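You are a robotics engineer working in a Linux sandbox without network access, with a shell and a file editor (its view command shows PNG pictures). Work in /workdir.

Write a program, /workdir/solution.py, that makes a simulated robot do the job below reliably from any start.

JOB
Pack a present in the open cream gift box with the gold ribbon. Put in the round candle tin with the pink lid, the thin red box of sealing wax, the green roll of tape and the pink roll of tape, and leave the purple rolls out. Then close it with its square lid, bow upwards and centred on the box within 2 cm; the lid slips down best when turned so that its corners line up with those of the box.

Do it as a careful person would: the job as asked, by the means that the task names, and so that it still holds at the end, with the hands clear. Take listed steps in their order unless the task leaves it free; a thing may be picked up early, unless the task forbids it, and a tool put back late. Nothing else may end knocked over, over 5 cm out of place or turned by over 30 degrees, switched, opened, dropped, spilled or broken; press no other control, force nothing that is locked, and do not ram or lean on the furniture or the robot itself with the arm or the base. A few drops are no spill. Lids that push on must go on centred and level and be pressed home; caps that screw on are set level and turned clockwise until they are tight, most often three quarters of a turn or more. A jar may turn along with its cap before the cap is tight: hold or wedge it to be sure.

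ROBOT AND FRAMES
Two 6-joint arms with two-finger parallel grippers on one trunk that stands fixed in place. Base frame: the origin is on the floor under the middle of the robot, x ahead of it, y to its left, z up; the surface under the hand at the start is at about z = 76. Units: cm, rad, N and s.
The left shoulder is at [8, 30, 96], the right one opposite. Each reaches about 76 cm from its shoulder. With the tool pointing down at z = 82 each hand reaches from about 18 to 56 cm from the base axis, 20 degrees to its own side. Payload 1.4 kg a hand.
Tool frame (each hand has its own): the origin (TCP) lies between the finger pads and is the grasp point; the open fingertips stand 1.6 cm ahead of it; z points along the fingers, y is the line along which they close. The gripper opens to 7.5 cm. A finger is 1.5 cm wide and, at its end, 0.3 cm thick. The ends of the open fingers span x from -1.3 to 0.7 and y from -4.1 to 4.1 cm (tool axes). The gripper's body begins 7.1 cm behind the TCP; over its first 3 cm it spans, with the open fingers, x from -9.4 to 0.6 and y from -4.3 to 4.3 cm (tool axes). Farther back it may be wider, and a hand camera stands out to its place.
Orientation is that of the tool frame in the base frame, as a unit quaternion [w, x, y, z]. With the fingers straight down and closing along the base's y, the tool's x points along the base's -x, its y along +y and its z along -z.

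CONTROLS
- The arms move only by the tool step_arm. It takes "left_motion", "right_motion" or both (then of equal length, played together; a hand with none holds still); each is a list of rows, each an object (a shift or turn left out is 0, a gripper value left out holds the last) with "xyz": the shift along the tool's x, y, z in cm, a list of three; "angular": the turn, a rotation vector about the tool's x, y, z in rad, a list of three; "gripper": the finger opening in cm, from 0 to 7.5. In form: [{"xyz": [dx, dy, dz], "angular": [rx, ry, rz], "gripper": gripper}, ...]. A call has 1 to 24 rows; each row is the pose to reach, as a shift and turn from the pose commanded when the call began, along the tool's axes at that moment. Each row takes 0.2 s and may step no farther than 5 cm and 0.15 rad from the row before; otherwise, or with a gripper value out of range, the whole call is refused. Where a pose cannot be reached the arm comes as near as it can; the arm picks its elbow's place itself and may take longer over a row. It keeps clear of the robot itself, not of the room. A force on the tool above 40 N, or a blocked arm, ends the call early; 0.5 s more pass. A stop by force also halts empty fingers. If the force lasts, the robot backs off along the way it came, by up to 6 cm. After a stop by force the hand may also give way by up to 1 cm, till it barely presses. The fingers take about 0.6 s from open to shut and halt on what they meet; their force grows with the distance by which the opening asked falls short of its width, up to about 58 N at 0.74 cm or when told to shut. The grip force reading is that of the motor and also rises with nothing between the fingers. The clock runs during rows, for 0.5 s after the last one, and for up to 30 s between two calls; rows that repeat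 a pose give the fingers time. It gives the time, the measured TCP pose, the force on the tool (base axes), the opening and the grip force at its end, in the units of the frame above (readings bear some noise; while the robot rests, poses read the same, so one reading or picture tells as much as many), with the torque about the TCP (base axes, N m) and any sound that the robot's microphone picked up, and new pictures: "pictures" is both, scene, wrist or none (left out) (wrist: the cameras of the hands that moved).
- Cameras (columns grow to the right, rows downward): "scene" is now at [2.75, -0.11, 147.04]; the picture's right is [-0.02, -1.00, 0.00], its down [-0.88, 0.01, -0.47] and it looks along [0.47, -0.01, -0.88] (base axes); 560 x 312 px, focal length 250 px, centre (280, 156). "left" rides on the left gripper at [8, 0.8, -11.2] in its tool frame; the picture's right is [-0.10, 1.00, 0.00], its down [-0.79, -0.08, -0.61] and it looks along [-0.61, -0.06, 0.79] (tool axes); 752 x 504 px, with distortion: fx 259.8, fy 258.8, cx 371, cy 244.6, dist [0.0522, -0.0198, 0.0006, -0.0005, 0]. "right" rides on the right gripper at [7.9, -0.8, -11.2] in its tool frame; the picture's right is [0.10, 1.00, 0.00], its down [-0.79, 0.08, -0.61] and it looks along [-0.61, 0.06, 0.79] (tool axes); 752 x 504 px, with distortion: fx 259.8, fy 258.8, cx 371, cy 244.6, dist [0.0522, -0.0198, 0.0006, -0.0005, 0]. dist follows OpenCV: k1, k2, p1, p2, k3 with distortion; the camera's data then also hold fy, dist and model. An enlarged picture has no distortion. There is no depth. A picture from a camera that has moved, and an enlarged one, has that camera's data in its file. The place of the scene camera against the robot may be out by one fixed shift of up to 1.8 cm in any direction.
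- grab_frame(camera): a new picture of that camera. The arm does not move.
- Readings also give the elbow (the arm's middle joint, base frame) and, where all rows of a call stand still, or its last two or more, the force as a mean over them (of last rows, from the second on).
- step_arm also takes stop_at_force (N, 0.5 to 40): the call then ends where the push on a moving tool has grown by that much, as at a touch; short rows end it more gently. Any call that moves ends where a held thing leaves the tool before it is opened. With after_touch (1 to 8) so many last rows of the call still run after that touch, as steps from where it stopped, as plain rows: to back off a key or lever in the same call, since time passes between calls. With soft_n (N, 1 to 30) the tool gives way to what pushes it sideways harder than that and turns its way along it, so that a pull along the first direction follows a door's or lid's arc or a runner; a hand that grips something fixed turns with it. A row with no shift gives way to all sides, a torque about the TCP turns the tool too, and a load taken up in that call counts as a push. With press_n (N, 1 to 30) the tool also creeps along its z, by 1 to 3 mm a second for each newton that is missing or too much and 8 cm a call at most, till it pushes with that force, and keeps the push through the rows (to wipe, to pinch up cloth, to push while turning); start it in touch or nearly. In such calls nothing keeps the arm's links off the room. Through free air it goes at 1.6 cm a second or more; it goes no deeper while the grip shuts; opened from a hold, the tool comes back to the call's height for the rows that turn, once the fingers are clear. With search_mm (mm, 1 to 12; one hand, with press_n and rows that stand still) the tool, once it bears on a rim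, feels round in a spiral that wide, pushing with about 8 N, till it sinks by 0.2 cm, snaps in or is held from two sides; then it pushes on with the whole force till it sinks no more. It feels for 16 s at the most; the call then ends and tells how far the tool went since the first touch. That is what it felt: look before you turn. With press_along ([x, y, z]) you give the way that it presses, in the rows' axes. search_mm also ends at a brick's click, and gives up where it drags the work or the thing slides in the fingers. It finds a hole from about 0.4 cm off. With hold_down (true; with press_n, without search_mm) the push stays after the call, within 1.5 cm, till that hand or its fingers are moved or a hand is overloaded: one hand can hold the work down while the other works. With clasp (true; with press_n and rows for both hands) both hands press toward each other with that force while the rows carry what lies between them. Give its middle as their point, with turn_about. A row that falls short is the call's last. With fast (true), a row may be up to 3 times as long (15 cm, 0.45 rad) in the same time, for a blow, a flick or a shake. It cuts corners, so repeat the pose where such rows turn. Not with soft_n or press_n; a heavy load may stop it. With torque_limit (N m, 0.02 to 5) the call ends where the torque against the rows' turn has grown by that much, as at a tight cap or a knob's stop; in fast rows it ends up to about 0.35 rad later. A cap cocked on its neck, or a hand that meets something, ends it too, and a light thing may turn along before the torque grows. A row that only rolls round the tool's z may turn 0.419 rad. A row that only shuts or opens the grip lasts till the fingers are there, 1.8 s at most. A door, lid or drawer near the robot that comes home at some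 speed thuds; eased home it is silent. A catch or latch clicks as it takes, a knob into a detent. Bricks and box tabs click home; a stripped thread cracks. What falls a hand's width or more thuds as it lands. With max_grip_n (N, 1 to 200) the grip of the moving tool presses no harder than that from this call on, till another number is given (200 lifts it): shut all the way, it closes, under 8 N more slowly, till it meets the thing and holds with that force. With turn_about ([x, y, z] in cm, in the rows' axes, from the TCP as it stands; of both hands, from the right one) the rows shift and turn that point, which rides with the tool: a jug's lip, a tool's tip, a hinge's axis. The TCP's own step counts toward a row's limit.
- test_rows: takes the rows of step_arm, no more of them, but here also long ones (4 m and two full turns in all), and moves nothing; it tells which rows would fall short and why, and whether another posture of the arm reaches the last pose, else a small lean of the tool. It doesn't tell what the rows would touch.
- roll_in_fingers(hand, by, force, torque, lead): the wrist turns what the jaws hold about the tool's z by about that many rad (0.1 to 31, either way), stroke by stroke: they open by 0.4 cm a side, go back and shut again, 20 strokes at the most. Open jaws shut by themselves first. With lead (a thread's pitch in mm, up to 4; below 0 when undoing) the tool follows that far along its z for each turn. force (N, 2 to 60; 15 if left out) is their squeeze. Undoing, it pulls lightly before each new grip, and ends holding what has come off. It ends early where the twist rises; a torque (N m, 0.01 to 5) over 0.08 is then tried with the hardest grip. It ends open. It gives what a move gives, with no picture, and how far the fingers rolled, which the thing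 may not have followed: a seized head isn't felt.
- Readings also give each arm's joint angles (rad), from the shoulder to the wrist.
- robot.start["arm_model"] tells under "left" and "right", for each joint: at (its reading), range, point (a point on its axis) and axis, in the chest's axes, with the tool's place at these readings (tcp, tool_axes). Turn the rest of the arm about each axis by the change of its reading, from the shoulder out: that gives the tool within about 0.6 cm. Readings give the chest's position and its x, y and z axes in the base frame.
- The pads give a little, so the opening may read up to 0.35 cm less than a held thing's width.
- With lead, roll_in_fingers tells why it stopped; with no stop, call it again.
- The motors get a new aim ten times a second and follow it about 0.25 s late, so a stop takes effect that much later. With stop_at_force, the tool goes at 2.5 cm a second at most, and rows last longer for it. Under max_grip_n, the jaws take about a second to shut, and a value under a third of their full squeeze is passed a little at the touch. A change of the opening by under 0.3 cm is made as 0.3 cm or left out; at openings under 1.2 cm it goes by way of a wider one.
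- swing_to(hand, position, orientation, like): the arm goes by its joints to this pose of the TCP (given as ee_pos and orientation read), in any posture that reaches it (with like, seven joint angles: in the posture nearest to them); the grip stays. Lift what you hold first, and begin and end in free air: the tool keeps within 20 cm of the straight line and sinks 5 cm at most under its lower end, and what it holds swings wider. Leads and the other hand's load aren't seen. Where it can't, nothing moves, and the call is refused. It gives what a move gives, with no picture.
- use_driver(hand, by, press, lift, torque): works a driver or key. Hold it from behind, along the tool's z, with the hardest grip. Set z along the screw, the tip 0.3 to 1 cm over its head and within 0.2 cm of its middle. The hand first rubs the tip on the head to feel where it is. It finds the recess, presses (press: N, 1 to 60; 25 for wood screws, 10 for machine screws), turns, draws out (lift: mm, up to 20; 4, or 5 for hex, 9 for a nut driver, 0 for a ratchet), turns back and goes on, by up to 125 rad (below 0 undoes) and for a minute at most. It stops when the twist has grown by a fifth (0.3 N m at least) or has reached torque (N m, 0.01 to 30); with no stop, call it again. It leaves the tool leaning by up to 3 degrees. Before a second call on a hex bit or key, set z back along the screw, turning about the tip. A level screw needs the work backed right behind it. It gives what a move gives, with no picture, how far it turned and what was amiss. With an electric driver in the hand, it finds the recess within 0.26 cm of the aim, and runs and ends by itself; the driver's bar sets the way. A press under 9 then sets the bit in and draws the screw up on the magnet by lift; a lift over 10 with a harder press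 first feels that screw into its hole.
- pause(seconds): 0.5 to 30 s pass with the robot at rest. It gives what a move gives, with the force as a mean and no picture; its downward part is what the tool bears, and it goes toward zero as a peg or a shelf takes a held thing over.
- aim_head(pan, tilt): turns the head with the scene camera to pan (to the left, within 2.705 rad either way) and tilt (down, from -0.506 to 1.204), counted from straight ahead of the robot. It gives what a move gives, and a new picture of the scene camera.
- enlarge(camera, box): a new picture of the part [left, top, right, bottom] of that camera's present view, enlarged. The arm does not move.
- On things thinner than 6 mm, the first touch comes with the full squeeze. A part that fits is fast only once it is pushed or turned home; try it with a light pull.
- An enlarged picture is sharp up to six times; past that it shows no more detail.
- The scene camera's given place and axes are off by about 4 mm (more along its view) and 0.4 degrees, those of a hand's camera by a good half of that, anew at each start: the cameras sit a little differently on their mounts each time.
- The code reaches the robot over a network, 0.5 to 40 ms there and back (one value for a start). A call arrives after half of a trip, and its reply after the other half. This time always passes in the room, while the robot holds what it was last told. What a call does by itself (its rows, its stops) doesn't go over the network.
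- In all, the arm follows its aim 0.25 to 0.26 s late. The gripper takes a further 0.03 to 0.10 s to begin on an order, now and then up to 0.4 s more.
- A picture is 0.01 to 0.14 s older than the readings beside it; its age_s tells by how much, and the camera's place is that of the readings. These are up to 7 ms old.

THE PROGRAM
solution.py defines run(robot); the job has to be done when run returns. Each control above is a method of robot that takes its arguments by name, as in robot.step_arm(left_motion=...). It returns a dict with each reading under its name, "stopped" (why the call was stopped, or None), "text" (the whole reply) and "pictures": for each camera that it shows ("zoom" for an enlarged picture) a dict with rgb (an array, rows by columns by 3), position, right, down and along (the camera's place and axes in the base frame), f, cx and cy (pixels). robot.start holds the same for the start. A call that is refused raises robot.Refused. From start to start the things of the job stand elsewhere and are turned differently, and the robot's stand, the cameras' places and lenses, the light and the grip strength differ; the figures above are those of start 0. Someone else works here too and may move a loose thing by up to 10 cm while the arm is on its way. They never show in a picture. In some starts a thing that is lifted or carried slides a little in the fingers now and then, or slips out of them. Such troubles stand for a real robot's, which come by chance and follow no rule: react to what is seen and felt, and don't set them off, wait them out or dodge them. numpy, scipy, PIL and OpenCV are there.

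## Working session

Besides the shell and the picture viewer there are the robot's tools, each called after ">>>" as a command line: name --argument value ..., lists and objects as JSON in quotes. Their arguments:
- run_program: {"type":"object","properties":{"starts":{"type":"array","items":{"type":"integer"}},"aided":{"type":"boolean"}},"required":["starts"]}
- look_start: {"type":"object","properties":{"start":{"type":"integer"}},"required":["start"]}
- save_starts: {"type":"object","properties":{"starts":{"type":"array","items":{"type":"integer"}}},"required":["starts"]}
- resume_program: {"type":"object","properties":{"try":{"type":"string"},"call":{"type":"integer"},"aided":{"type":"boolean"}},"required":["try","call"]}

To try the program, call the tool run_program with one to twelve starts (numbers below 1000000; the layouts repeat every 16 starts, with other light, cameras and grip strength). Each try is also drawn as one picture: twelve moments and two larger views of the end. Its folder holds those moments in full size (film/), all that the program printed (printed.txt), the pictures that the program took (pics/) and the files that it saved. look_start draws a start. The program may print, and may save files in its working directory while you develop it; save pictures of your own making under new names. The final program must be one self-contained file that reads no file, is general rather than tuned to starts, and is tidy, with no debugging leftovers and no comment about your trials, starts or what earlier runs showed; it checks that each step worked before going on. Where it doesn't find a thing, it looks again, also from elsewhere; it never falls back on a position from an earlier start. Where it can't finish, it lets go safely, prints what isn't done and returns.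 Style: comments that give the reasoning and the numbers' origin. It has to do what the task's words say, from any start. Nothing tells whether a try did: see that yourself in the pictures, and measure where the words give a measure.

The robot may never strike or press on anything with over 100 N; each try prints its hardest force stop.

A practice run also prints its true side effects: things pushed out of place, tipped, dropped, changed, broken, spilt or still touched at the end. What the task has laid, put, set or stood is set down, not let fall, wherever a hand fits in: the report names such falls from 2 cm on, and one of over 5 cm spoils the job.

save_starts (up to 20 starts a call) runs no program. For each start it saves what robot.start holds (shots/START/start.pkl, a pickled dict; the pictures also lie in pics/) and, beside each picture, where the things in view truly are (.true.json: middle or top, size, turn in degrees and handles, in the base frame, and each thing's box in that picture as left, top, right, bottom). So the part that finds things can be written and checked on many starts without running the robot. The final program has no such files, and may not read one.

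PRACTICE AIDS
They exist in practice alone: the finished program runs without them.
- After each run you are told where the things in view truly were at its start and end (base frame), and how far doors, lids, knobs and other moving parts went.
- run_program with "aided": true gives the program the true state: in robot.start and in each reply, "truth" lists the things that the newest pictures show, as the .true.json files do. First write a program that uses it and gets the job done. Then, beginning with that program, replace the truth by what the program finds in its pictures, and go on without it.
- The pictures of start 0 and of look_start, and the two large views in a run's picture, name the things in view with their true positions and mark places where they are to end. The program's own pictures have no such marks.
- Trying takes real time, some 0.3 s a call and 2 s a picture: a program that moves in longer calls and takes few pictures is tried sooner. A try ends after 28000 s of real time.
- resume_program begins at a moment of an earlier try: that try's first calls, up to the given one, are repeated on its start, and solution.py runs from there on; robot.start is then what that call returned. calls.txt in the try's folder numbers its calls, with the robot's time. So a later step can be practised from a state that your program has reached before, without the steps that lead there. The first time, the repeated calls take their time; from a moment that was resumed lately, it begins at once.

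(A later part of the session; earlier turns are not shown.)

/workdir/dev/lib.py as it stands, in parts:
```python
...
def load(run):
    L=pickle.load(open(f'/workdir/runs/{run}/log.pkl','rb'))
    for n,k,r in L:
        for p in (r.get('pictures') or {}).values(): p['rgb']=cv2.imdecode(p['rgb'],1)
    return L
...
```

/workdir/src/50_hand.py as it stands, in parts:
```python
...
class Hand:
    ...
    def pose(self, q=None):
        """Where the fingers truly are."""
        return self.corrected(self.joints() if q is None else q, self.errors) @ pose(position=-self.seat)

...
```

View /tmp/a.png

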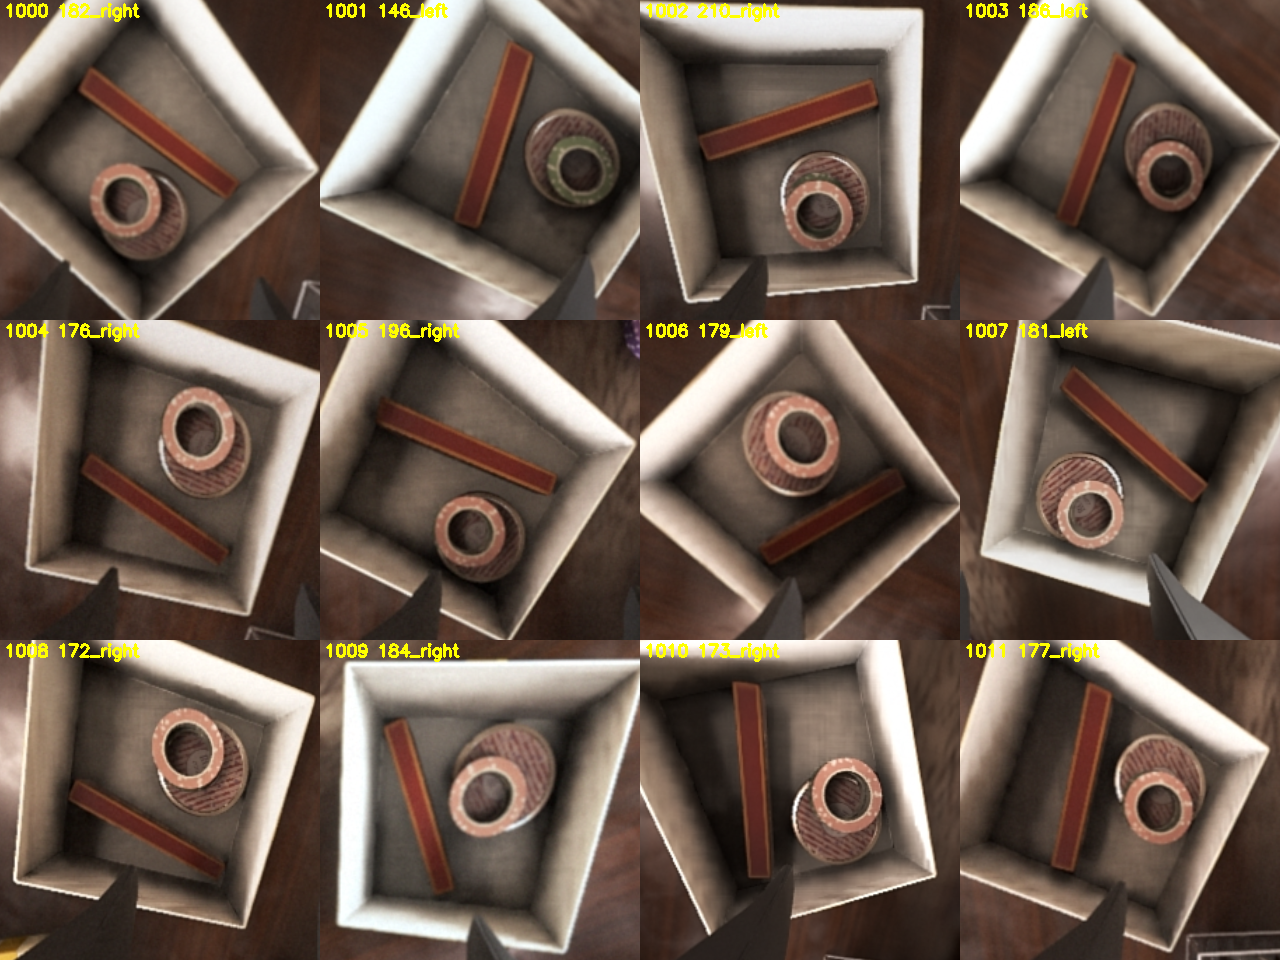

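```bash
cd /workdir; cat > dev/inbox.py <<'EOF'
"""inbox.py RUN start:x,y ... : montage of the last two looks straight into the box"""
import sys, glob, json, numpy as np, cv2
run=sys.argv[1]; tiles=[]; S=200
for a in sys.argv[2:]:
    s,xy=a.split(':'); b=np.array([*map(float,xy.split(',')),80.0])
    d=f'/workdir/runs/{run}_start{s}'; looks=[]
    for f in sorted(glob.glob(d+'/pics/*_left.json')+glob.glob(d+'/pics/*_right.json')):
        c=json.load(open(f)); p=np.array(c['position']); v=b-(0,0,4)-p
        x,y,z=(v@np.array(c[k]) for k in ('right','down','along'))
        if abs(p[2]-105)<4.5 and np.hypot(*(p-b)[:2])<9 and abs(np.arctan2(y,z)+0.4)<0.17 and abs(x/z)<0.4: looks.append((f,c))
    for f,c in looks[-2:]:
        v=b-np.array(c['position']); x,y,z=(v@np.array(c[k]) for k in ('right','down','along'))
        u,w=c['cx']+c['f']*x/z, c['cy']+c['f']*y/z
        k=1.15; t=cv2.warpAffine(cv2.imread(f[:-4]+'png'),np.array([[k,0,S/2-k*u],[0,k,S/2-k*w]]),(S,S))
        cv2.putText(t,s+' '+f.split('/')[-1][:-5],(4,14),0,0.45,(255,60,0),1); tiles.append(t)
while len(tiles)%6: tiles.append(np.zeros_like(tiles[0]))
cv2.imwrite('/tmp/a.png',np.vstack([np.hstack(tiles[i:i+6]) for i in range(0,len(tiles),6)]))
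EOF
python3 dev/inbox.py 026 1000:39.9,-10.4 1001:58.4,2.7 1002:53.2,-6.1 1003:54.8,3.4 1004:44,2.6 1005:50.1,-1.7 1006:55,1.9 1007:49.5,6.7 1008:48.8,1.3 1009:58.7,-4.7 1010:49.7,0.2 1011:53.5,-6.8 && echo ok; for s in 1002 1007; do echo $s; grep -n "pause\|max_grip" runs/026_start$s/calls.txt | cut -c1-100; done; sed -n 30,36p runs/026_start1002/calls.txt | cut -c1-200
```

```text
ok
1002
1:1 1.6 s pause
81:81 119.9 s pause
1007
1:1 1.6 s pause
167:167 269.6 s pause
30 41.1 s grab_frame
31 43.7 s step_arm
32 43.7 s grab_frame
33 45.7 s step_arm
34 45.7 s grab_frame
35 49.5 s step_arm
36 49.5 s enlarge
```

View /tmp/a.png

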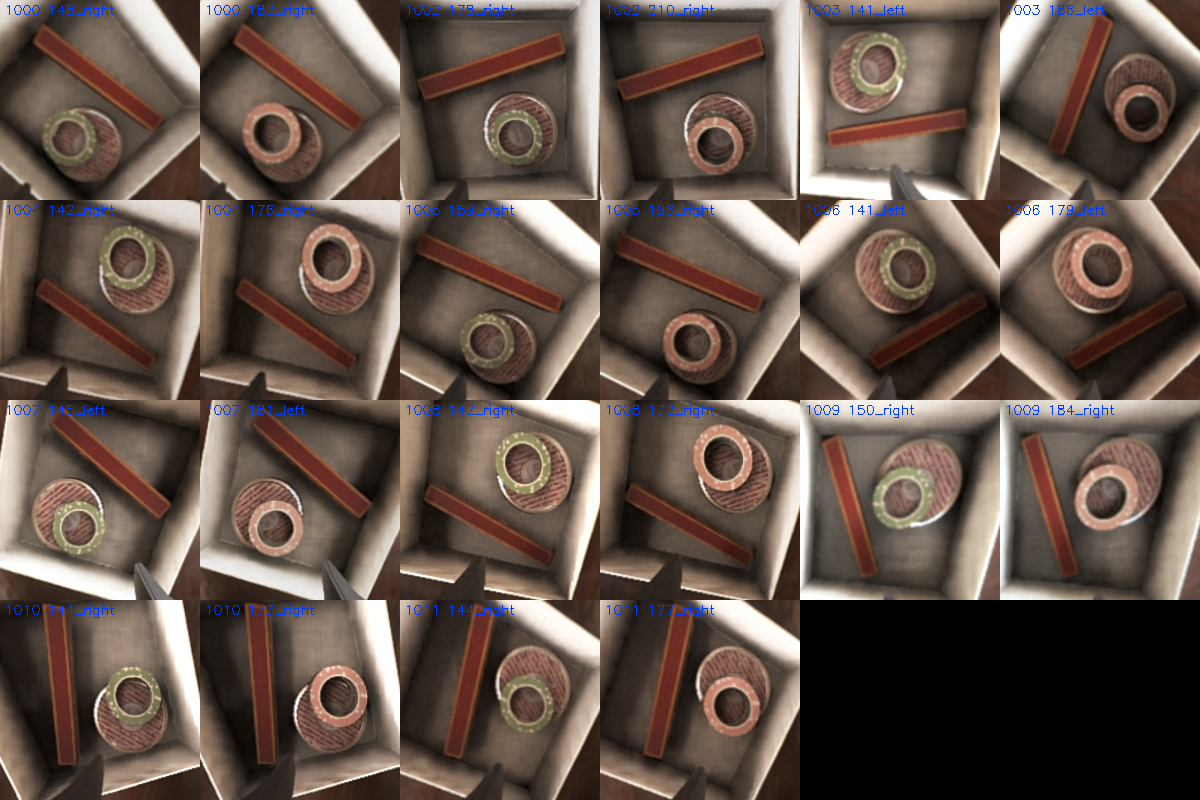

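```bash
cd /workdir; sed -n 70,86p runs/026_start1002/calls.txt | tr '\n' ';'; echo; ls runs/026_start1002/pics | grep png | sed -n 26,45p | tr '\n' ' '; echo; sed -n 158,172p runs/026_start1007/calls.txt | tr '\n' ';'; echo; ls runs/026_start1007/pics | grep png | tail -24 | tr '\n' ' '; cat dev/pp.py
```

```text
70 105.9 s step_arm;71 105.9 s grab_frame;72 107.7 s step_arm;73 107.7 s grab_frame;74 108.5 s step_arm;75 109.2 s step_arm;76 110.3 s step_arm;77 111.1 s step_arm;78 114.4 s step_arm;79 115.9 s step_arm;80 118.4 s step_arm;81 119.9 s pause;82 120.9 s step_arm;83 121.7 s swing_to;84 126.2 s step_arm;85 127.3 s aim_head;86 127.3 s enlarge;
048_left.png 059_left.png 062_left.png 081_right.png 085_right.png 087_right.png 102_scene.png 103_zoom.png 104_zoom.png 105_zoom.png 106_zoom.png 107_zoom.png 108_zoom.png 111_right.png 113_right.png 121_right.png 124_right.png 140_right.png 144_left.png 147_left.png 
158 257.2 s grab_frame;159 259.0 s step_arm;160 259.0 s grab_frame;161 260.4 s step_arm;162 263.6 s step_arm;163 263.6 s grab_frame;164 265.5 s step_arm;165 265.6 s grab_frame;166 268.1 s step_arm;167 269.6 s pause;168 270.6 s step_arm;169 271.4 s swing_to;170 274.9 s step_arm;171 276.0 s aim_head;172 276.0 s enlarge;
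149_right.png 153_right.png 159_right.png 162_right.png 181_left.png 185_right.png 187_right.png 189_right.png 192_right.png 195_right.png 201_scene.png 202_zoom.png 203_zoom.png 204_zoom.png 205_zoom.png 207_right.png 209_right.png 211_right.png 217_right.png 219_right.png 221_right.png 233_right.png 240_scene.png 241_zoom.png """pp.py run:call ... -> /tmp/a.png, pictures of several runs"""
exec(open('/workdir/dev/lib.py').read())
ims=[];C={}
for a in sys.argv[1:]:
    run,i=a.split(':'); run=glob.glob('/workdir/runs/'+run.replace('_','*_start'))[0].split('/')[-1]
    if run not in C: C[run]=[e for e in pickle.load(open(f'/workdir/runs/{run}/log.pkl','rb')) if e[0]!='note']
    for j in map(int,i.split(',')):
      for p in C[run][j][2]['pictures'].values():
        im=cv2.imdecode(p['rgb'],1)[...,::-1].copy(); im=cv2.resize(im,(520,int(520*im.shape[0]/im.shape[1]))); im=np.pad(im,((0,349-im.shape[0]),(0,0),(0,0)))
        cv2.putText(im,run[-7:]+':'+str(j),(5,25),0,.7,(0,255,255),2); ims.append(im)
c=min(3,len(ims))
while len(ims)%c: ims.append(ims[0]*0)
cv2.imwrite('/tmp/a.png',np.vstack([np.hstack(ims[i:i+c]) for i in range(0,len(ims),c)]))
```

>>> run_program --starts '[1012,1013,1014,1015,2016,2017,2018,2019,2020,2021,2022,2023]'

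```text
start 1012: the program ran to its end; ended at 285 s after 189 calls; force stops 0; side effects: none; picture: runs/027_start1012/film.png
truly, at the start (base frame, cm): rose candle tin middle [55.0, 13.0, 76.8], turned -90.0 degrees; gift box middle [48.9, 1.1, 80.8], turned 97.0 degrees; sealing wax box middle [29.8, 19.1, 78.3], turned -17.0 degrees; washi tape roll middle [34.8, -4.8, 76.7], turned -89.0 degrees; washi tape roll middle [43.7, -12.2, 76.7], turned -11.0 degrees; box lid middle [42.5, -38.1, 78.6], turned 96.0 degrees; polishing block middle [50.0, 35.0, 78.6], turned -90.0 degrees; polish tin lid middle [50.0, 44.5, 78.3], turned -90.0 degrees; beeswax polish tin middle [50.0, 44.5, 77.3], turned -90.0 degrees; sticker pack middle [59.6, -25.5, 81.7], turned -90.0 degrees; eraser middle [58.5, 27.5, 76.6], turned -20.0 degrees; sticker pack middle [62.4, -25.0, 81.9], turned -90.0 degrees; tape drawer middle [48.0, -31.0, 65.9], slid to 0.0 (shut 0.0, open 30.0); card drawer middle [48.0, 23.3, 65.9], slid to 0.0 (shut 0.0, open 30.0); rose tin lid middle [55.0, 13.0, 77.4], turned -90.0 degrees; sticker pack middle [63.8, -24.5, 82.1], turned -90.0 degrees
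truly, at the end (base frame, cm): gift box middle [49.3, 1.7, 80.8], turned 96.0 degrees; sealing wax box middle [48.6, 3.7, 78.7], turned -71.0 degrees; washi tape roll middle [50.7, -0.7, 79.0], turned -134.0 degrees; box lid middle [49.2, 1.6, 85.7], turned -174.0 degrees; polish tin lid middle [50.0, 44.5, 78.3], turned -90.0 degrees; beeswax polish tin middle [50.0, 44.5, 77.3], turned -90.0 degrees; polishing block middle [50.0, 35.0, 78.6], turned -90.0 degrees; duster middle [53.5, 57.5, 80.6], turned 0.0 degrees; kraft card middle [60.0, -47.0, 76.0], turned -93.0 degrees; sticker pack middle [59.6, -25.5, 81.7], turned -90.0 degrees; eraser middle [58.5, 27.5, 76.6], turned -20.0 degrees; sticker pack middle [62.4, -25.0, 81.9], turned -90.0 degrees; wooden rubber stamp middle [59.0, -60.0, 79.9], turned -90.0 degrees; tester pad middle [63.8, 37.0, 76.3], turned -86.0 degrees; tape drawer middle [48.0, -31.0, 65.9], slid to 0.0 (shut 0.0, open 30.0); sticker pack middle [63.8, -24.5, 82.1], turned -90.0 degrees
truly, parts that move: tape drawer slides from 0 (shut) to 300 (open) mm: 0 at the start, 0 to 0 on the way, 0 at the end; card drawer slides from 0 (shut) to 300 (open) mm: 0 at the start, 0 to 0 on the way, 0 at the end; bow notebook cover turns from 0 (shut) to 180 (open) degrees: -0 at the start, -0 to -0 on the way, -0 at the end
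Done: the four presents are in the box and its lid is on.

start 1013: the program ran to its end; ended at 312 s after 216 calls; force stops 0; side effects: none; picture: runs/027_start1013/film.png
truly, at the start (base frame, cm): rose candle tin middle [60.0, 18.0, 76.8], turned -90.0 degrees; gift box middle [55.3, -7.7, 80.8], turned -92.0 degrees; sealing wax box middle [49.5, 20.1, 78.3], turned 140.0 degrees; washi tape roll middle [44.3, 4.4, 76.7], turned -21.0 degrees; washi tape roll middle [37.1, 5.0, 76.7], turned 161.0 degrees; box lid middle [40.4, -30.9, 78.6], turned -124.0 degrees; rose tin lid middle [60.0, 18.0, 77.4], turned -90.0 degrees; card drawer middle [53.0, 28.3, 65.9], slid to 0.0 (shut 0.0, open 30.0); tape drawer middle [53.0, -26.0, 65.9], slid to 0.0 (shut 0.0, open 30.0); eraser middle [63.5, 32.5, 76.6], turned -20.0 degrees; polish tin lid middle [55.0, 49.5, 78.3], turned -90.0 degrees; beeswax polish tin middle [55.0, 49.5, 77.3], turned -90.0 degrees; sticker pack middle [64.6, -20.5, 81.7], turned -90.0 degrees; sticker pack middle [67.4, -20.0, 81.9], turned -90.0 degrees; kraft card middle [65.0, -42.0, 76.0], turned -93.0 degrees; sticker pack middle [68.8, -19.5, 82.1], turned -90.0 degrees
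truly, at the end (base frame, cm): rose candle tin middle [58.1, -9.6, 77.2], turned -46.0 degrees; gift box middle [55.8, -7.3, 80.8], turned -91.0 degrees; box lid middle [55.7, -7.3, 85.7], turned 179.0 degrees; polishing block middle [55.0, 40.0, 78.6], turned -90.0 degrees; polish tin lid middle [55.0, 49.5, 78.3], turned -90.0 degrees; beeswax polish tin middle [55.0, 49.5, 77.3], turned -90.0 degrees; duster middle [58.5, 62.5, 80.6], turned 0.0 degrees; kraft card middle [65.0, -42.0, 76.0], turned -93.0 degrees; wooden rubber stamp middle [64.0, -55.0, 79.9], turned -90.0 degrees; eraser middle [63.5, 32.5, 76.6], turned -20.0 degrees; tape drawer middle [53.0, -26.0, 65.9], slid to 0.0 (shut 0.0, open 30.0); sticker pack middle [64.6, -20.5, 81.7], turned -90.0 degrees; tester pad middle [68.8, 42.0, 76.3], turned -86.0 degrees; card drawer middle [53.0, 28.3, 65.9], slid to 0.0 (shut 0.0, open 30.0); sticker pack middle [67.4, -20.0, 81.9], turned -90.0 degrees; sticker pack middle [68.8, -19.5, 82.1], turned -90.0 degrees
truly, parts that move: card drawer slides from 0 (shut) to 300 (open) mm: 0 at the start, 0 to 0 on the way, 0 at the end; tape drawer slides from 0 (shut) to 300 (open) mm: 0 at the start, 0 to 0 on the way, 0 at the end; bow notebook cover turns from 0 (shut) to 180 (open) degrees: -0 at the start, -0 to -0 on the way, -0 at the end
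Looking again: stopped in row 5 (right hand): the held thing left the tool
Done: the four presents are in the box and its lid is on.

start 1014: the program ran to its end; ended at 292 s after 186 calls; force stops 0; side effects: none; picture: runs/027_start1014/film.png
truly, at the start (base frame, cm): rose candle tin middle [60.0, 18.0, 76.8], turned -90.0 degrees; gift box middle [59.9, 0.0, 80.8], turned 138.0 degrees; sealing wax box middle [46.3, 27.6, 78.3], turned -101.0 degrees; washi tape roll middle [37.2, 12.9, 76.7], turned -71.0 degrees; washi tape roll middle [39.3, -2.1, 76.7], turned -13.0 degrees; box lid middle [46.9, -21.5, 78.6], turned -74.0 degrees; rose tin lid middle [60.0, 18.0, 77.4], turned -90.0 degrees; card drawer middle [53.0, 28.3, 65.9], slid to 0.0 (shut 0.0, open 30.0); tape drawer middle [53.0, -26.0, 65.9], slid to 0.0 (shut 0.0, open 30.0); polish tin lid middle [55.0, 49.5, 78.3], turned -90.0 degrees; eraser middle [63.5, 32.5, 76.6], turned -20.0 degrees; beeswax polish tin middle [55.0, 49.5, 77.3], turned -90.0 degrees; sticker pack middle [64.6, -20.5, 81.7], turned -90.0 degrees; sticker pack middle [67.4, -20.0, 81.9], turned -90.0 degrees; kraft card middle [65.0, -42.0, 76.0], turned -93.0 degrees; sticker pack middle [68.8, -19.5, 82.1], turned -90.0 degrees
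truly, at the end (base frame, cm): gift box middle [60.5, 0.1, 80.8], turned 139.0 degrees; box lid middle [60.4, 0.1, 85.7], turned -41.0 degrees; polishing block middle [55.0, 40.0, 78.6], turned -90.0 degrees; polish tin lid middle [55.0, 49.5, 78.3], turned -90.0 degrees; beeswax polish tin middle [55.0, 49.5, 77.3], turned -90.0 degrees; duster middle [58.5, 62.5, 80.6], turned 0.0 degrees; eraser middle [63.5, 32.5, 76.6], turned -20.0 degrees; kraft card middle [65.0, -42.0, 76.0], turned -93.0 degrees; wooden rubber stamp middle [64.0, -55.0, 79.9], turned -90.0 degrees; card drawer middle [53.0, 28.3, 65.9], slid to 0.0 (shut 0.0, open 30.0); tester pad middle [68.8, 42.0, 76.3], turned -86.0 degrees; tape drawer middle [53.0, -26.0, 65.9], slid to 0.0 (shut 0.0, open 30.0); sticker pack middle [64.6, -20.5, 81.7], turned -90.0 degrees; sticker pack middle [67.4, -20.0, 81.9], turned -90.0 degrees; sticker pack middle [68.8, -19.5, 82.1], turned -90.0 degrees; sticker pack middle [70.2, -18.7, 81.7], turned -90.0 degrees
truly, parts that move: card drawer slides from 0 (shut) to 300 (open) mm: 0 at the start, 0 to 0 on the way, 0 at the end; tape drawer slides from 0 (shut) to 300 (open) mm: 0 at the start, 0 to 0 on the way, 0 at the end; bow notebook cover turns from 0 (shut) to 180 (open) degrees: -0 at the start, -0 to -0 on the way, -0 at the end
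Done: the four presents are in the box and its lid is on.

start 1015: the program ran to its end; ended at 328 s after 211 calls; force stops 0; side effects: none; picture: runs/027_start1015/film.png
truly, at the start (base frame, cm): rose candle tin middle [50.0, 13.0, 76.8], turned -90.0 degrees; gift box middle [42.5, -10.0, 80.8], turned -29.0 degrees; sealing wax box middle [29.0, 8.9, 78.3], turned -34.0 degrees; washi tape roll middle [38.2, 7.0, 76.7], turned -78.0 degrees; washi tape roll middle [27.1, -14.2, 76.7], turned -3.0 degrees; box lid middle [35.8, -30.4, 78.6], turned 90.0 degrees; polishing block middle [45.0, 35.0, 78.6], turned -90.0 degrees; sticker pack middle [54.6, -25.5, 81.7], turned -90.0 degrees; eraser middle [53.5, 27.5, 76.6], turned -20.0 degrees; polish tin lid middle [45.0, 44.5, 78.3], turned -90.0 degrees; beeswax polish tin middle [45.0, 44.5, 77.3], turned -90.0 degrees; sticker pack middle [57.4, -25.0, 81.9], turned -90.0 degrees; sticker pack middle [58.8, -24.5, 82.1], turned -90.0 degrees; rose tin lid middle [50.0, 13.0, 77.4], turned -90.0 degrees; sticker pack middle [60.2, -23.7, 81.7], turned -90.0 degrees; tape drawer middle [43.0, -31.0, 65.9], slid to 0.0 (shut 0.0, open 30.0)
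truly, at the end (base frame, cm): gift box middle [43.0, -9.7, 80.8], turned -29.0 degrees; sealing wax box middle [44.9, -10.7, 78.7], turned 0.0 degrees; washi tape roll middle [40.8, -9.3, 79.0], turned -104.0 degrees; washi tape roll middle [40.9, -9.3, 80.5], turned 39.0 degrees; box lid middle [42.9, -9.8, 85.7], turned 61.0 degrees; polish tin lid middle [45.0, 44.5, 78.3], turned -90.0 degrees; beeswax polish tin middle [45.0, 44.5, 77.3], turned -90.0 degrees; polishing block middle [45.0, 35.0, 78.6], turned -90.0 degrees; duster middle [48.5, 57.5, 80.6], turned 0.0 degrees; sticker pack middle [54.6, -25.5, 81.7], turned -90.0 degrees; kraft card middle [55.0, -47.0, 76.0], turned -93.0 degrees; sticker pack middle [57.4, -25.0, 81.9], turned -90.0 degrees; eraser middle [53.5, 27.5, 76.6], turned -20.0 degrees; tester pad middle [58.8, 37.0, 76.3], turned -86.0 degrees; sticker pack middle [58.8, -24.5, 82.1], turned -90.0 degrees; wooden rubber stamp middle [54.0, -60.0, 79.9], turned -90.0 degrees
truly, parts that move: tape drawer slides from 0 (shut) to 300 (open) mm: 0 at the start, 0 to 0 on the way, 0 at the end; card drawer slides from 0 (shut) to 300 (open) mm: 0 at the start, 0 to 0 on the way, 0 at the end; bow notebook cover turns from 0 (shut) to 180 (open) degrees: -0 at the start, -0 to -0 on the way, -0 at the end
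Looking again: the green tape has been moved
Done: the four presents are in the box and its lid is on.

start 2016: the program ran to its end; ended at 283 s after 174 calls; force stops 0; side effects: none; picture: runs/027_start2016/film.png
truly, at the start (base frame, cm): gift box middle [48.4, 0.8, 80.8], turned -90.0 degrees; sealing wax box middle [38.1, 16.7, 78.3], turned 61.0 degrees; washi tape roll middle [34.9, 1.8, 76.7], turned 8.0 degrees; washi tape roll middle [35.5, -7.0, 76.7], turned -22.0 degrees; box lid middle [42.1, -20.1, 78.6], turned -159.0 degrees; polishing block middle [50.0, 40.0, 78.6], turned -90.0 degrees; rose tin lid middle [55.0, 18.0, 77.4], turned -90.0 degrees; eraser middle [58.5, 32.5, 76.6], turned -20.0 degrees; sticker pack middle [59.6, -20.5, 81.7], turned -90.0 degrees; card drawer middle [48.0, 28.3, 65.9], slid to 0.0 (shut 0.0, open 30.0); polish tin lid middle [50.0, 49.5, 78.3], turned -90.0 degrees; tape drawer middle [48.0, -26.0, 65.9], slid to 0.0 (shut 0.0, open 30.0); beeswax polish tin middle [50.0, 49.5, 77.3], turned -90.0 degrees; sticker pack middle [62.4, -20.0, 81.9], turned -90.0 degrees; kraft card middle [60.0, -42.0, 76.0], turned -93.0 degrees; sticker pack middle [63.8, -19.5, 82.1], turned -90.0 degrees
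truly, at the end (base frame, cm): gift box middle [48.9, 1.3, 80.8], turned -91.0 degrees; sealing wax box middle [48.7, 3.8, 78.7], turned 104.0 degrees; washi tape roll middle [49.8, -1.2, 79.0], turned -41.0 degrees; washi tape roll middle [49.7, -1.1, 80.5], turned -89.0 degrees; box lid middle [48.9, 1.2, 85.7], turned 179.0 degrees; polishing block middle [50.0, 40.0, 78.6], turned -90.0 degrees; polish tin lid middle [50.0, 49.5, 78.3], turned -90.0 degrees; beeswax polish tin middle [50.0, 49.5, 77.3], turned -90.0 degrees; kraft card middle [60.0, -42.0, 76.0], turned -93.0 degrees; duster middle [53.5, 62.5, 80.6], turned 0.0 degrees; eraser middle [58.5, 32.5, 76.6], turned -20.0 degrees; wooden rubber stamp middle [59.0, -55.0, 79.9], turned -90.0 degrees; tester pad middle [63.8, 42.0, 76.3], turned -86.0 degrees; sticker pack middle [59.6, -20.5, 81.7], turned -90.0 degrees; card drawer middle [48.0, 28.3, 65.9], slid to 0.0 (shut 0.0, open 30.0); sticker pack middle [62.4, -20.0, 81.9], turned -90.0 degrees
truly, parts that move: card drawer slides from 0 (shut) to 300 (open) mm: 0 at the start, 0 to 0 on the way, 0 at the end; tape drawer slides from 0 (shut) to 300 (open) mm: 0 at the start, 0 to 0 on the way, 0 at the end; bow notebook cover turns from 0 (shut) to 180 (open) degrees: -0 at the start, -0 to -0 on the way, -0 at the end
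Done: the four presents are in the box and its lid is on.

start 2017: the program ran to its end; ended at 337 s after 214 calls; force stops 0; side effects: none; picture: runs/027_start2017/film.png
truly, at the start (base frame, cm): rose candle tin middle [60.0, 13.0, 76.8], turned -90.0 degrees; gift box middle [58.4, -4.6, 80.8], turned 59.0 degrees; sealing wax box middle [41.6, 1.6, 78.3], turned 151.0 degrees; washi tape roll middle [35.0, -8.2, 76.7], turned 160.0 degrees; washi tape roll middle [38.4, -18.8, 76.7], turned 74.0 degrees; box lid middle [52.5, -39.3, 78.6], turned -92.0 degrees; polishing block middle [55.0, 35.0, 78.6], turned -90.0 degrees; polish tin lid middle [55.0, 44.5, 78.3], turned -90.0 degrees; beeswax polish tin middle [55.0, 44.5, 77.3], turned -90.0 degrees; tape drawer middle [53.0, -31.0, 65.9], slid to 0.0 (shut 0.0, open 30.0); sticker pack middle [64.6, -25.5, 81.7], turned -90.0 degrees; eraser middle [63.5, 27.5, 76.6], turned -20.0 degrees; card drawer middle [53.0, 23.3, 65.9], slid to 0.0 (shut 0.0, open 30.0); sticker pack middle [67.4, -25.0, 81.9], turned -90.0 degrees; rose tin lid middle [60.0, 13.0, 77.4], turned -90.0 degrees; sticker pack middle [68.8, -24.5, 82.1], turned -90.0 degrees
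truly, at the end (base frame, cm): gift box middle [58.7, -4.4, 80.8], turned 58.0 degrees; washi tape roll middle [61.3, -6.9, 79.0], turned -178.0 degrees; washi tape roll middle [61.2, -7.0, 80.5], turned 93.0 degrees; box lid middle [58.7, -4.5, 85.7], turned 58.0 degrees; polish tin lid middle [55.0, 44.5, 78.3], turned -90.0 degrees; polishing block middle [55.0, 35.0, 78.6], turned -90.0 degrees; beeswax polish tin middle [55.0, 44.5, 77.3], turned -90.0 degrees; duster middle [58.5, 57.5, 80.6], turned 0.0 degrees; kraft card middle [65.0, -47.0, 76.0], turned -93.0 degrees; eraser middle [63.5, 27.5, 76.6], turned -20.0 degrees; sticker pack middle [64.6, -25.5, 81.7], turned -90.0 degrees; tape drawer middle [53.0, -31.0, 65.9], slid to 0.0 (shut 0.0, open 30.0); wooden rubber stamp middle [64.0, -60.0, 79.9], turned -90.0 degrees; tester pad middle [68.8, 37.0, 76.3], turned -86.0 degrees; sticker pack middle [67.4, -25.0, 81.9], turned -90.0 degrees; card drawer middle [53.0, 23.3, 65.9], slid to 0.0 (shut 0.0, open 30.0)
truly, parts that move: tape drawer slides from 0 (shut) to 300 (open) mm: 0 at the start, 0 to 0 on the way, 0 at the end; card drawer slides from 0 (shut) to 300 (open) mm: 0 at the start, 0 to 0 on the way, 0 at the end; bow notebook cover turns from 0 (shut) to 180 (open) degrees: -0 at the start, -0 to -0 on the way, -0 at the end
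Looking again: the lid isn't where it was
Done: the four presents are in the box and its lid is on.

start 2018: the program ran to its end; ended at 306 s after 190 calls; force stops 0; side effects: none; picture: runs/027_start2018/film.png
truly, at the start (base frame, cm): rose candle tin middle [50.0, 18.0, 76.8], turned -90.0 degrees; gift box middle [49.2, 0.3, 80.8], turned -152.0 degrees; sealing wax box middle [27.0, 26.1, 78.3], turned -154.0 degrees; washi tape roll middle [28.4, 11.6, 76.7], turned 37.0 degrees; washi tape roll middle [27.0, -2.1, 76.7], turned 34.0 degrees; box lid middle [32.8, -21.7, 78.6], turned 82.0 degrees; polishing block middle [45.0, 40.0, 78.6], turned -90.0 degrees; eraser middle [53.5, 32.5, 76.6], turned -20.0 degrees; sticker pack middle [54.6, -20.5, 81.7], turned -90.0 degrees; rose tin lid middle [50.0, 18.0, 77.4], turned -90.0 degrees; sticker pack middle [57.4, -20.0, 81.9], turned -90.0 degrees; polish tin lid middle [45.0, 49.5, 78.3], turned -90.0 degrees; sticker pack middle [58.8, -19.5, 82.1], turned -90.0 degrees; card drawer middle [43.0, 28.3, 65.9], slid to 0.0 (shut 0.0, open 30.0); kraft card middle [55.0, -42.0, 76.0], turned -93.0 degrees; tape drawer middle [43.0, -26.0, 65.9], slid to 0.0 (shut 0.0, open 30.0)
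truly, at the end (base frame, cm): gift box middle [49.9, 0.3, 80.8], turned -152.0 degrees; box lid middle [49.8, 0.3, 85.7], turned 118.0 degrees; polishing block middle [45.0, 40.0, 78.6], turned -90.0 degrees; polish tin lid middle [45.0, 49.5, 78.3], turned -90.0 degrees; beeswax polish tin middle [45.0, 49.5, 77.3], turned -90.0 degrees; kraft card middle [55.0, -42.0, 76.0], turned -93.0 degrees; duster middle [48.5, 62.5, 80.6], turned 0.0 degrees; wooden rubber stamp middle [54.0, -55.0, 79.9], turned -90.0 degrees; eraser middle [53.5, 32.5, 76.6], turned -20.0 degrees; tester pad middle [58.8, 42.0, 76.3], turned -86.0 degrees; sticker pack middle [54.6, -20.5, 81.7], turned -90.0 degrees; sticker pack middle [57.4, -20.0, 81.9], turned -90.0 degrees; sticker pack middle [58.8, -19.5, 82.1], turned -90.0 degrees; card drawer middle [43.0, 28.3, 65.9], slid to 0.0 (shut 0.0, open 30.0); tape drawer middle [43.0, -26.0, 65.9], slid to 0.0 (shut 0.0, open 30.0); sticker pack middle [63.2, -21.8, 82.5], turned -90.0 degrees
truly, parts that move: card drawer slides from 0 (shut) to 300 (open) mm: 0 at the start, 0 to 0 on the way, 0 at the end; tape drawer slides from 0 (shut) to 300 (open) mm: 0 at the start, 0 to 0 on the way, 0 at the end; bow notebook cover turns from 0 (shut) to 180 (open) degrees: -0 at the start, -0 to -0 on the way, -0 at the end
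Looking again: the pink tape isn't where it was
Done: the four presents are in the box and its lid is on.

start 2019: the program ran to its end; ended at 401 s after 410 calls; force stops 0; side effects: gift box lid was dropped, not set down; picture: runs/027_start2019/film.png
truly, at the start (base frame, cm): rose candle tin middle [55.0, 13.0, 76.8], turned -90.0 degrees; gift box middle [53.2, -6.9, 80.8], turned -114.0 degrees; sealing wax box middle [43.0, 14.5, 78.3], turned 163.0 degrees; washi tape roll middle [31.2, 11.6, 76.7], turned -26.0 degrees; washi tape roll middle [39.9, -5.1, 76.7], turned 112.0 degrees; box lid middle [45.0, -42.1, 78.6], turned 80.0 degrees; polishing block middle [50.0, 35.0, 78.6], turned -90.0 degrees; polish tin lid middle [50.0, 44.5, 78.3], turned -90.0 degrees; beeswax polish tin middle [50.0, 44.5, 77.3], turned -90.0 degrees; sticker pack middle [59.6, -25.5, 81.7], turned -90.0 degrees; eraser middle [58.5, 27.5, 76.6], turned -20.0 degrees; tape drawer middle [48.0, -31.0, 65.9], slid to 0.0 (shut 0.0, open 30.0); sticker pack middle [62.4, -25.0, 81.9], turned -90.0 degrees; card drawer middle [48.0, 23.3, 65.9], slid to 0.0 (shut 0.0, open 30.0); sticker pack middle [63.8, -24.5, 82.1], turned -90.0 degrees; rose tin lid middle [55.0, 13.0, 77.4], turned -90.0 degrees
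truly, at the end (base frame, cm): rose candle tin middle [56.4, -6.1, 77.2], turned -148.0 degrees; gift box middle [53.1, -7.0, 80.8], turned -114.0 degrees; sealing wax box middle [50.9, -6.3, 78.7], turned 167.0 degrees; washi tape roll middle [56.3, -7.9, 79.0], turned -84.0 degrees; washi tape roll middle [56.5, -7.8, 80.5], turned 124.0 degrees; box lid middle [49.0, -19.2, 84.0], turned -169.0 degrees; polish tin lid middle [50.0, 44.5, 78.3], turned -90.0 degrees; beeswax polish tin middle [50.0, 44.5, 77.3], turned -90.0 degrees; polishing block middle [50.0, 35.0, 78.6], turned -90.0 degrees; duster middle [53.5, 57.5, 80.6], turned 0.0 degrees; sticker pack middle [59.6, -25.5, 81.7], turned -90.0 degrees; kraft card middle [60.0, -47.0, 76.0], turned -93.0 degrees; sticker pack middle [62.4, -25.0, 81.9], turned -90.0 degrees; eraser middle [58.5, 27.5, 76.6], turned -20.0 degrees; tape drawer middle [48.0, -31.0, 65.9], slid to 0.0 (shut 0.0, open 30.0); wooden rubber stamp middle [59.0, -60.0, 79.9], turned -90.0 degrees
truly, parts that move: tape drawer slides from 0 (shut) to 300 (open) mm: 0 at the start, 0 to 0 on the way, 0 at the end; card drawer slides from 0 (shut) to 300 (open) mm: 0 at the start, 0 to 0 on the way, 0 at the end; bow notebook cover turns from 0 (shut) to 180 (open) degrees: -0 at the start, -0 to -0 on the way, -0 at the end
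Looking again: stopped in row 5 (right hand): the held thing left the tool
Looking again: the lid isn't to be seen
Looking again: the lid isn't to be seen
Looking again: the lid isn't to be seen
Looking again: the lid isn't to be seen
Looking again: the lid isn't to be seen
Looking again: the lid isn't to be seen
Looking again: the lid isn't to be seen
Looking again: the lid isn't to be seen
Looking again: the lid isn't to be seen
Looking again: the lid isn't to be seen
Looking again: the lid isn't to be seen
Looking again: the lid isn't to be seen
Looking again: the lid isn't to be seen
Not done: the box isn't closed

start 2020: the program ran to its end; ended at 280 s after 188 calls; force stops 0; side effects: none; picture: runs/027_start2020/film.png
truly, at the start (base frame, cm): rose candle tin middle [55.0, 13.0, 76.8], turned -90.0 degrees; gift box middle [48.9, 1.1, 80.8], turned 97.0 degrees; sealing wax box middle [29.8, 19.1, 78.3], turned -17.0 degrees; washi tape roll middle [34.8, -4.8, 76.7], turned -89.0 degrees; washi tape roll middle [43.7, -12.2, 76.7], turned -11.0 degrees; box lid middle [42.5, -38.1, 78.6], turned 96.0 degrees; polishing block middle [50.0, 35.0, 78.6], turned -90.0 degrees; polish tin lid middle [50.0, 44.5, 78.3], turned -90.0 degrees; beeswax polish tin middle [50.0, 44.5, 77.3], turned -90.0 degrees; sticker pack middle [59.6, -25.5, 81.7], turned -90.0 degrees; eraser middle [58.5, 27.5, 76.6], turned -20.0 degrees; tape drawer middle [48.0, -31.0, 65.9], slid to 0.0 (shut 0.0, open 30.0); sticker pack middle [62.4, -25.0, 81.9], turned -90.0 degrees; card drawer middle [48.0, 23.3, 65.9], slid to 0.0 (shut 0.0, open 30.0); sticker pack middle [63.8, -24.5, 82.1], turned -90.0 degrees; rose tin lid middle [55.0,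 13.0, 77.4], turned -90.0 degrees
truly, at the end (base frame, cm): gift box middle [49.2, 1.5, 80.8], turned 97.0 degrees; sealing wax box middle [48.4, 2.9, 78.7], turned -52.0 degrees; washi tape roll middle [51.5, -1.1, 79.0], turned -123.0 degrees; box lid middle [49.2, 1.4, 85.7], turned -173.0 degrees; polish tin lid middle [50.0, 44.5, 78.3], turned -90.0 degrees; beeswax polish tin middle [50.0, 44.5, 77.3], turned -90.0 degrees; polishing block middle [50.0, 35.0, 78.6], turned -90.0 degrees; duster middle [53.5, 57.5, 80.6], turned 0.0 degrees; kraft card middle [60.0, -47.0, 76.0], turned -93.0 degrees; sticker pack middle [59.6, -25.5, 81.7], turned -90.0 degrees; eraser middle [58.5, 27.5, 76.6], turned -20.0 degrees; wooden rubber stamp middle [59.0, -60.0, 79.9], turned -90.0 degrees; sticker pack middle [62.4, -25.0, 81.9], turned -90.0 degrees; tester pad middle [63.8, 37.0, 76.3], turned -86.0 degrees; tape drawer middle [48.0, -31.0, 65.9], slid to 0.0 (shut 0.0, open 30.0); sticker pack middle [63.8, -24.5, 82.1], turned -90.0 degrees
truly, parts that move: tape drawer slides from 0 (shut) to 300 (open) mm: 0 at the start, 0 to 0 on the way, 0 at the end; card drawer slides from 0 (shut) to 300 (open) mm: 0 at the start, 0 to 0 on the way, 0 at the end; bow notebook cover turns from 0 (shut) to 180 (open) degrees: -0 at the start, -0 to -0 on the way, -0 at the end
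Done: the four presents are in the box and its lid is on.

start 2021: the program ran to its end; ended at 291 s after 201 calls; force stops 0; side effects: none; picture: runs/027_start2021/film.png
truly, at the start (base frame, cm): rose candle tin middle [60.0, 18.0, 76.8], turned -90.0 degrees; gift box middle [55.3, -7.7, 80.8], turned -92.0 degrees; sealing wax box middle [49.5, 20.1, 78.3], turned 140.0 degrees; washi tape roll middle [44.3, 4.4, 76.7], turned -21.0 degrees; washi tape roll middle [37.1, 5.0, 76.7], turned 161.0 degrees; box lid middle [40.4, -30.9, 78.6], turned -124.0 degrees; polishing block middle [55.0, 40.0, 78.6], turned -90.0 degrees; rose tin lid middle [60.0, 18.0, 77.4], turned -90.0 degrees; card drawer middle [53.0, 28.3, 65.9], slid to 0.0 (shut 0.0, open 30.0); polish tin lid middle [55.0, 49.5, 78.3], turned -90.0 degrees; tape drawer middle [53.0, -26.0, 65.9], slid to 0.0 (shut 0.0, open 30.0); eraser middle [63.5, 32.5, 76.6], turned -20.0 degrees; beeswax polish tin middle [55.0, 49.5, 77.3], turned -90.0 degrees; sticker pack middle [64.6, -20.5, 81.7], turned -90.0 degrees; sticker pack middle [67.4, -20.0, 81.9], turned -90.0 degrees; kraft card middle [65.0, -42.0, 76.0], turned -93.0 degrees
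truly, at the end (base frame, cm): rose candle tin middle [57.3, -9.5, 77.2], turned -48.0 degrees; gift box middle [55.3, -7.2, 80.8], turned -90.0 degrees; box lid middle [55.3, -7.2, 85.7], turned 180.0 degrees; polishing block middle [55.0, 40.0, 78.6], turned -90.0 degrees; polish tin lid middle [55.0, 49.5, 78.3], turned -90.0 degrees; beeswax polish tin middle [55.0, 49.5, 77.3], turned -90.0 degrees; duster middle [58.5, 62.5, 80.6], turned 0.0 degrees; kraft card middle [65.0, -42.0, 76.0], turned -93.0 degrees; eraser middle [63.5, 32.5, 76.6], turned -20.0 degrees; wooden rubber stamp middle [64.0, -55.0, 79.9], turned -90.0 degrees; tape drawer middle [53.0, -26.0, 65.9], slid to 0.0 (shut 0.0, open 30.0); card drawer middle [53.0, 28.3, 65.9], slid to 0.0 (shut 0.0, open 30.0); sticker pack middle [64.6, -20.5, 81.7], turned -90.0 degrees; tester pad middle [68.8, 42.0, 76.3], turned -86.0 degrees; sticker pack middle [67.4, -20.0, 81.9], turned -90.0 degrees; sticker pack middle [68.8, -19.5, 82.1], turned -90.0 degrees
truly, parts that move: card drawer slides from 0 (shut) to 300 (open) mm: 0 at the start, 0 to 0 on the way, 0 at the end; tape drawer slides from 0 (shut) to 300 (open) mm: 0 at the start, 0 to 0 on the way, 0 at the end; bow notebook cover turns from 0 (shut) to 180 (open) degrees: -0 at the start, -0 to -0 on the way, -0 at the end
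Done: the four presents are in the box and its lid is on.

start 2022: the program ran to its end; ended at 316 s after 210 calls; force stops 0; side effects: none; picture: runs/027_start2022/film.png
truly, at the start (base frame, cm): rose candle tin middle [60.0, 18.0, 76.8], turned -90.0 degrees; gift box middle [59.9, 0.0, 80.8], turned 138.0 degrees; sealing wax box middle [46.3, 27.6, 78.3], turned -101.0 degrees; washi tape roll middle [37.2, 12.9, 76.7], turned -71.0 degrees; washi tape roll middle [39.3, -2.1, 76.7], turned -13.0 degrees; box lid middle [46.9, -21.5, 78.6], turned -74.0 degrees; rose tin lid middle [60.0, 18.0, 77.4], turned -90.0 degrees; card drawer middle [53.0, 28.3, 65.9], slid to 0.0 (shut 0.0, open 30.0); tape drawer middle [53.0, -26.0, 65.9], slid to 0.0 (shut 0.0, open 30.0); polish tin lid middle [55.0, 49.5, 78.3], turned -90.0 degrees; eraser middle [63.5, 32.5, 76.6], turned -20.0 degrees; beeswax polish tin middle [55.0, 49.5, 77.3], turned -90.0 degrees; sticker pack middle [64.6, -20.5, 81.7], turned -90.0 degrees; sticker pack middle [67.4, -20.0, 81.9], turned -90.0 degrees; kraft card middle [65.0, -42.0, 76.0], turned -93.0 degrees; sticker pack middle [68.8, -19.5, 82.1], turned -90.0 degrees
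truly, at the end (base frame, cm): gift box middle [60.7, 0.6, 80.8], turned 138.0 degrees; box lid middle [60.6, 0.6, 85.7], turned -42.0 degrees; polishing block middle [55.0, 40.0, 78.6], turned -90.0 degrees; polish tin lid middle [55.0, 49.5, 78.3], turned -90.0 degrees; beeswax polish tin middle [55.0, 49.5, 77.3], turned -90.0 degrees; duster middle [58.5, 62.5, 80.6], turned 0.0 degrees; kraft card middle [65.0, -42.0, 76.0], turned -93.0 degrees; eraser middle [63.5, 32.5, 76.6], turned -20.0 degrees; wooden rubber stamp middle [64.0, -55.0, 79.9], turned -90.0 degrees; sticker pack middle [64.6, -20.5, 81.7], turned -90.0 degrees; tape drawer middle [53.0, -26.0, 65.9], slid to 0.0 (shut 0.0, open 30.0); tester pad middle [68.8, 42.0, 76.3], turned -86.0 degrees; card drawer middle [53.0, 28.3, 65.9], slid to 0.0 (shut 0.0, open 30.0); sticker pack middle [67.4, -20.0, 81.9], turned -90.0 degrees; sticker pack middle [68.8, -19.5, 82.1], turned -90.0 degrees; sticker pack middle [70.2, -18.7, 81.7], turned -90.0 degrees
truly, parts that move: card drawer slides from 0 (shut) to 300 (open) mm: 0 at the start, 0 to 0 on the way, 0 at the end; tape drawer slides from 0 (shut) to 300 (open) mm: 0 at the start, 0 to 0 on the way, 0 at the end; bow notebook cover turns from 0 (shut) to 180 (open) degrees: -0 at the start, -0 to -0 on the way, -0 at the end
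Looking again: the green tape has been moved
Done: the four presents are in the box and its lid is on.

start 2023: the program ran to its end; ended at 311 s after 203 calls; force stops 0; side effects: none; picture: runs/027_start2023/film.png
truly, at the start (base frame, cm): rose candle tin middle [50.0, 13.0, 76.8], turned -90.0 degrees; gift box middle [42.5, -10.0, 80.8], turned -29.0 degrees; sealing wax box middle [29.0, 8.9, 78.3], turned -34.0 degrees; washi tape roll middle [38.2, 7.0, 76.7], turned -78.0 degrees; washi tape roll middle [27.1, -14.2, 76.7], turned -3.0 degrees; box lid middle [35.8, -30.4, 78.6], turned 90.0 degrees; polishing block middle [45.0, 35.0, 78.6], turned -90.0 degrees; sticker pack middle [54.6, -25.5, 81.7], turned -90.0 degrees; polish tin lid middle [45.0, 44.5, 78.3], turned -90.0 degrees; eraser middle [53.5, 27.5, 76.6], turned -20.0 degrees; beeswax polish tin middle [45.0, 44.5, 77.3], turned -90.0 degrees; sticker pack middle [57.4, -25.0, 81.9], turned -90.0 degrees; sticker pack middle [58.8, -24.5, 82.1], turned -90.0 degrees; sticker pack middle [60.2, -23.7, 81.7], turned -90.0 degrees; rose tin lid middle [50.0, 13.0, 77.4], turned -90.0 degrees; tape drawer middle [43.0, -31.0, 65.9], slid to 0.0 (shut 0.0, open 30.0)
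truly, at the end (base frame, cm): rose candle tin middle [50.4, -7.6, 77.2], turned -117.0 degrees; gift box middle [49.7, -4.5, 80.8], turned -31.0 degrees; box lid middle [49.7, -4.5, 85.7], turned 59.0 degrees; polish tin lid middle [45.0, 44.5, 78.3], turned -90.0 degrees; beeswax polish tin middle [45.0, 44.5, 77.3], turned -90.0 degrees; polishing block middle [45.0, 35.0, 78.6], turned -90.0 degrees; duster middle [48.5, 57.5, 80.6], turned 0.0 degrees; kraft card middle [55.0, -47.0, 76.0], turned -93.0 degrees; sticker pack middle [54.6, -25.5, 81.7], turned -90.0 degrees; eraser middle [53.5, 27.5, 76.6], turned -20.0 degrees; sticker pack middle [57.4, -25.0, 81.9], turned -90.0 degrees; tester pad middle [58.8, 37.0, 76.3], turned -86.0 degrees; wooden rubber stamp middle [54.0, -60.0, 79.9], turned -90.0 degrees; sticker pack middle [58.8, -24.5, 82.1], turned -90.0 degrees; sticker pack middle [60.2, -23.7, 81.7], turned -90.0 degrees; tape drawer middle [43.0, -31.0, 65.9], slid to 0.0 (shut 0.0, open 30.0)
truly, parts that move: tape drawer slides from 0 (shut) to 300 (open) mm: 0 at the start, 0 to 0 on the way, 0 at the end; card drawer slides from 0 (shut) to 300 (open) mm: 0 at the start, 0 to 0 on the way, 0 at the end; bow notebook cover turns from 0 (shut) to 180 (open) degrees: -0 at the start, -0 to -0 on the way, -0 at the end
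Looking again: the right hand's camera didn't find the box where it was
Done: the four presents are in the box and its lid is on.
```

```bash
cd /workdir; grep -n "pause" runs/027_start2019/calls.txt | head -3; sed -n 145,175p runs/027_start2019/calls.txt | tr '\n' ';'; echo; ls runs/027_start2019/pics | grep png | sed -n 48,70p | tr '\n' ' '
```

```text
1:1 1.5 s pause
176:176 281.0 s pause
197:197 294.1 s pause
145 226.3 s grab_frame;146 227.7 s step_arm;147 228.8 s step_arm;148 229.7 s step_arm;149 230.4 s step_arm;150 231.8 s step_arm;151 232.5 s step_arm;152 233.6 s step_arm;153 234.7 s step_arm;154 235.8 s step_arm;155 240.8 s step_arm;156 245.0 s step_arm;157 245.0 s grab_frame;158 250.7 s step_arm;159 251.8 s step_arm;160 251.8 s grab_frame;161 259.2 s step_arm;162 261.1 s step_arm;163 261.1 s grab_frame;164 262.9 s step_arm;165 262.9 s grab_frame;166 264.3 s step_arm;167 265.0 s step_arm;168 265.7 s step_arm;169 266.4 s step_arm;170 269.7 s step_arm;171 269.7 s grab_frame;172 272.5 s step_arm;173 272.5 s grab_frame;174 278.0 s step_arm;175 279.5 s step_arm;
201_right.png 203_right.png 211_scene.png 212_zoom.png 213_zoom.png 214_zoom.png 215_zoom.png 216_zoom.png 217_zoom.png 218_scene.png 219_zoom.png 220_zoom.png 221_zoom.png 222_zoom.png 223_scene.png 224_zoom.png 225_zoom.png 226_zoom.png 227_zoom.png 229_scene.png 230_zoom.png 231_zoom.png 232_zoom.png # notes (dev only)
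```

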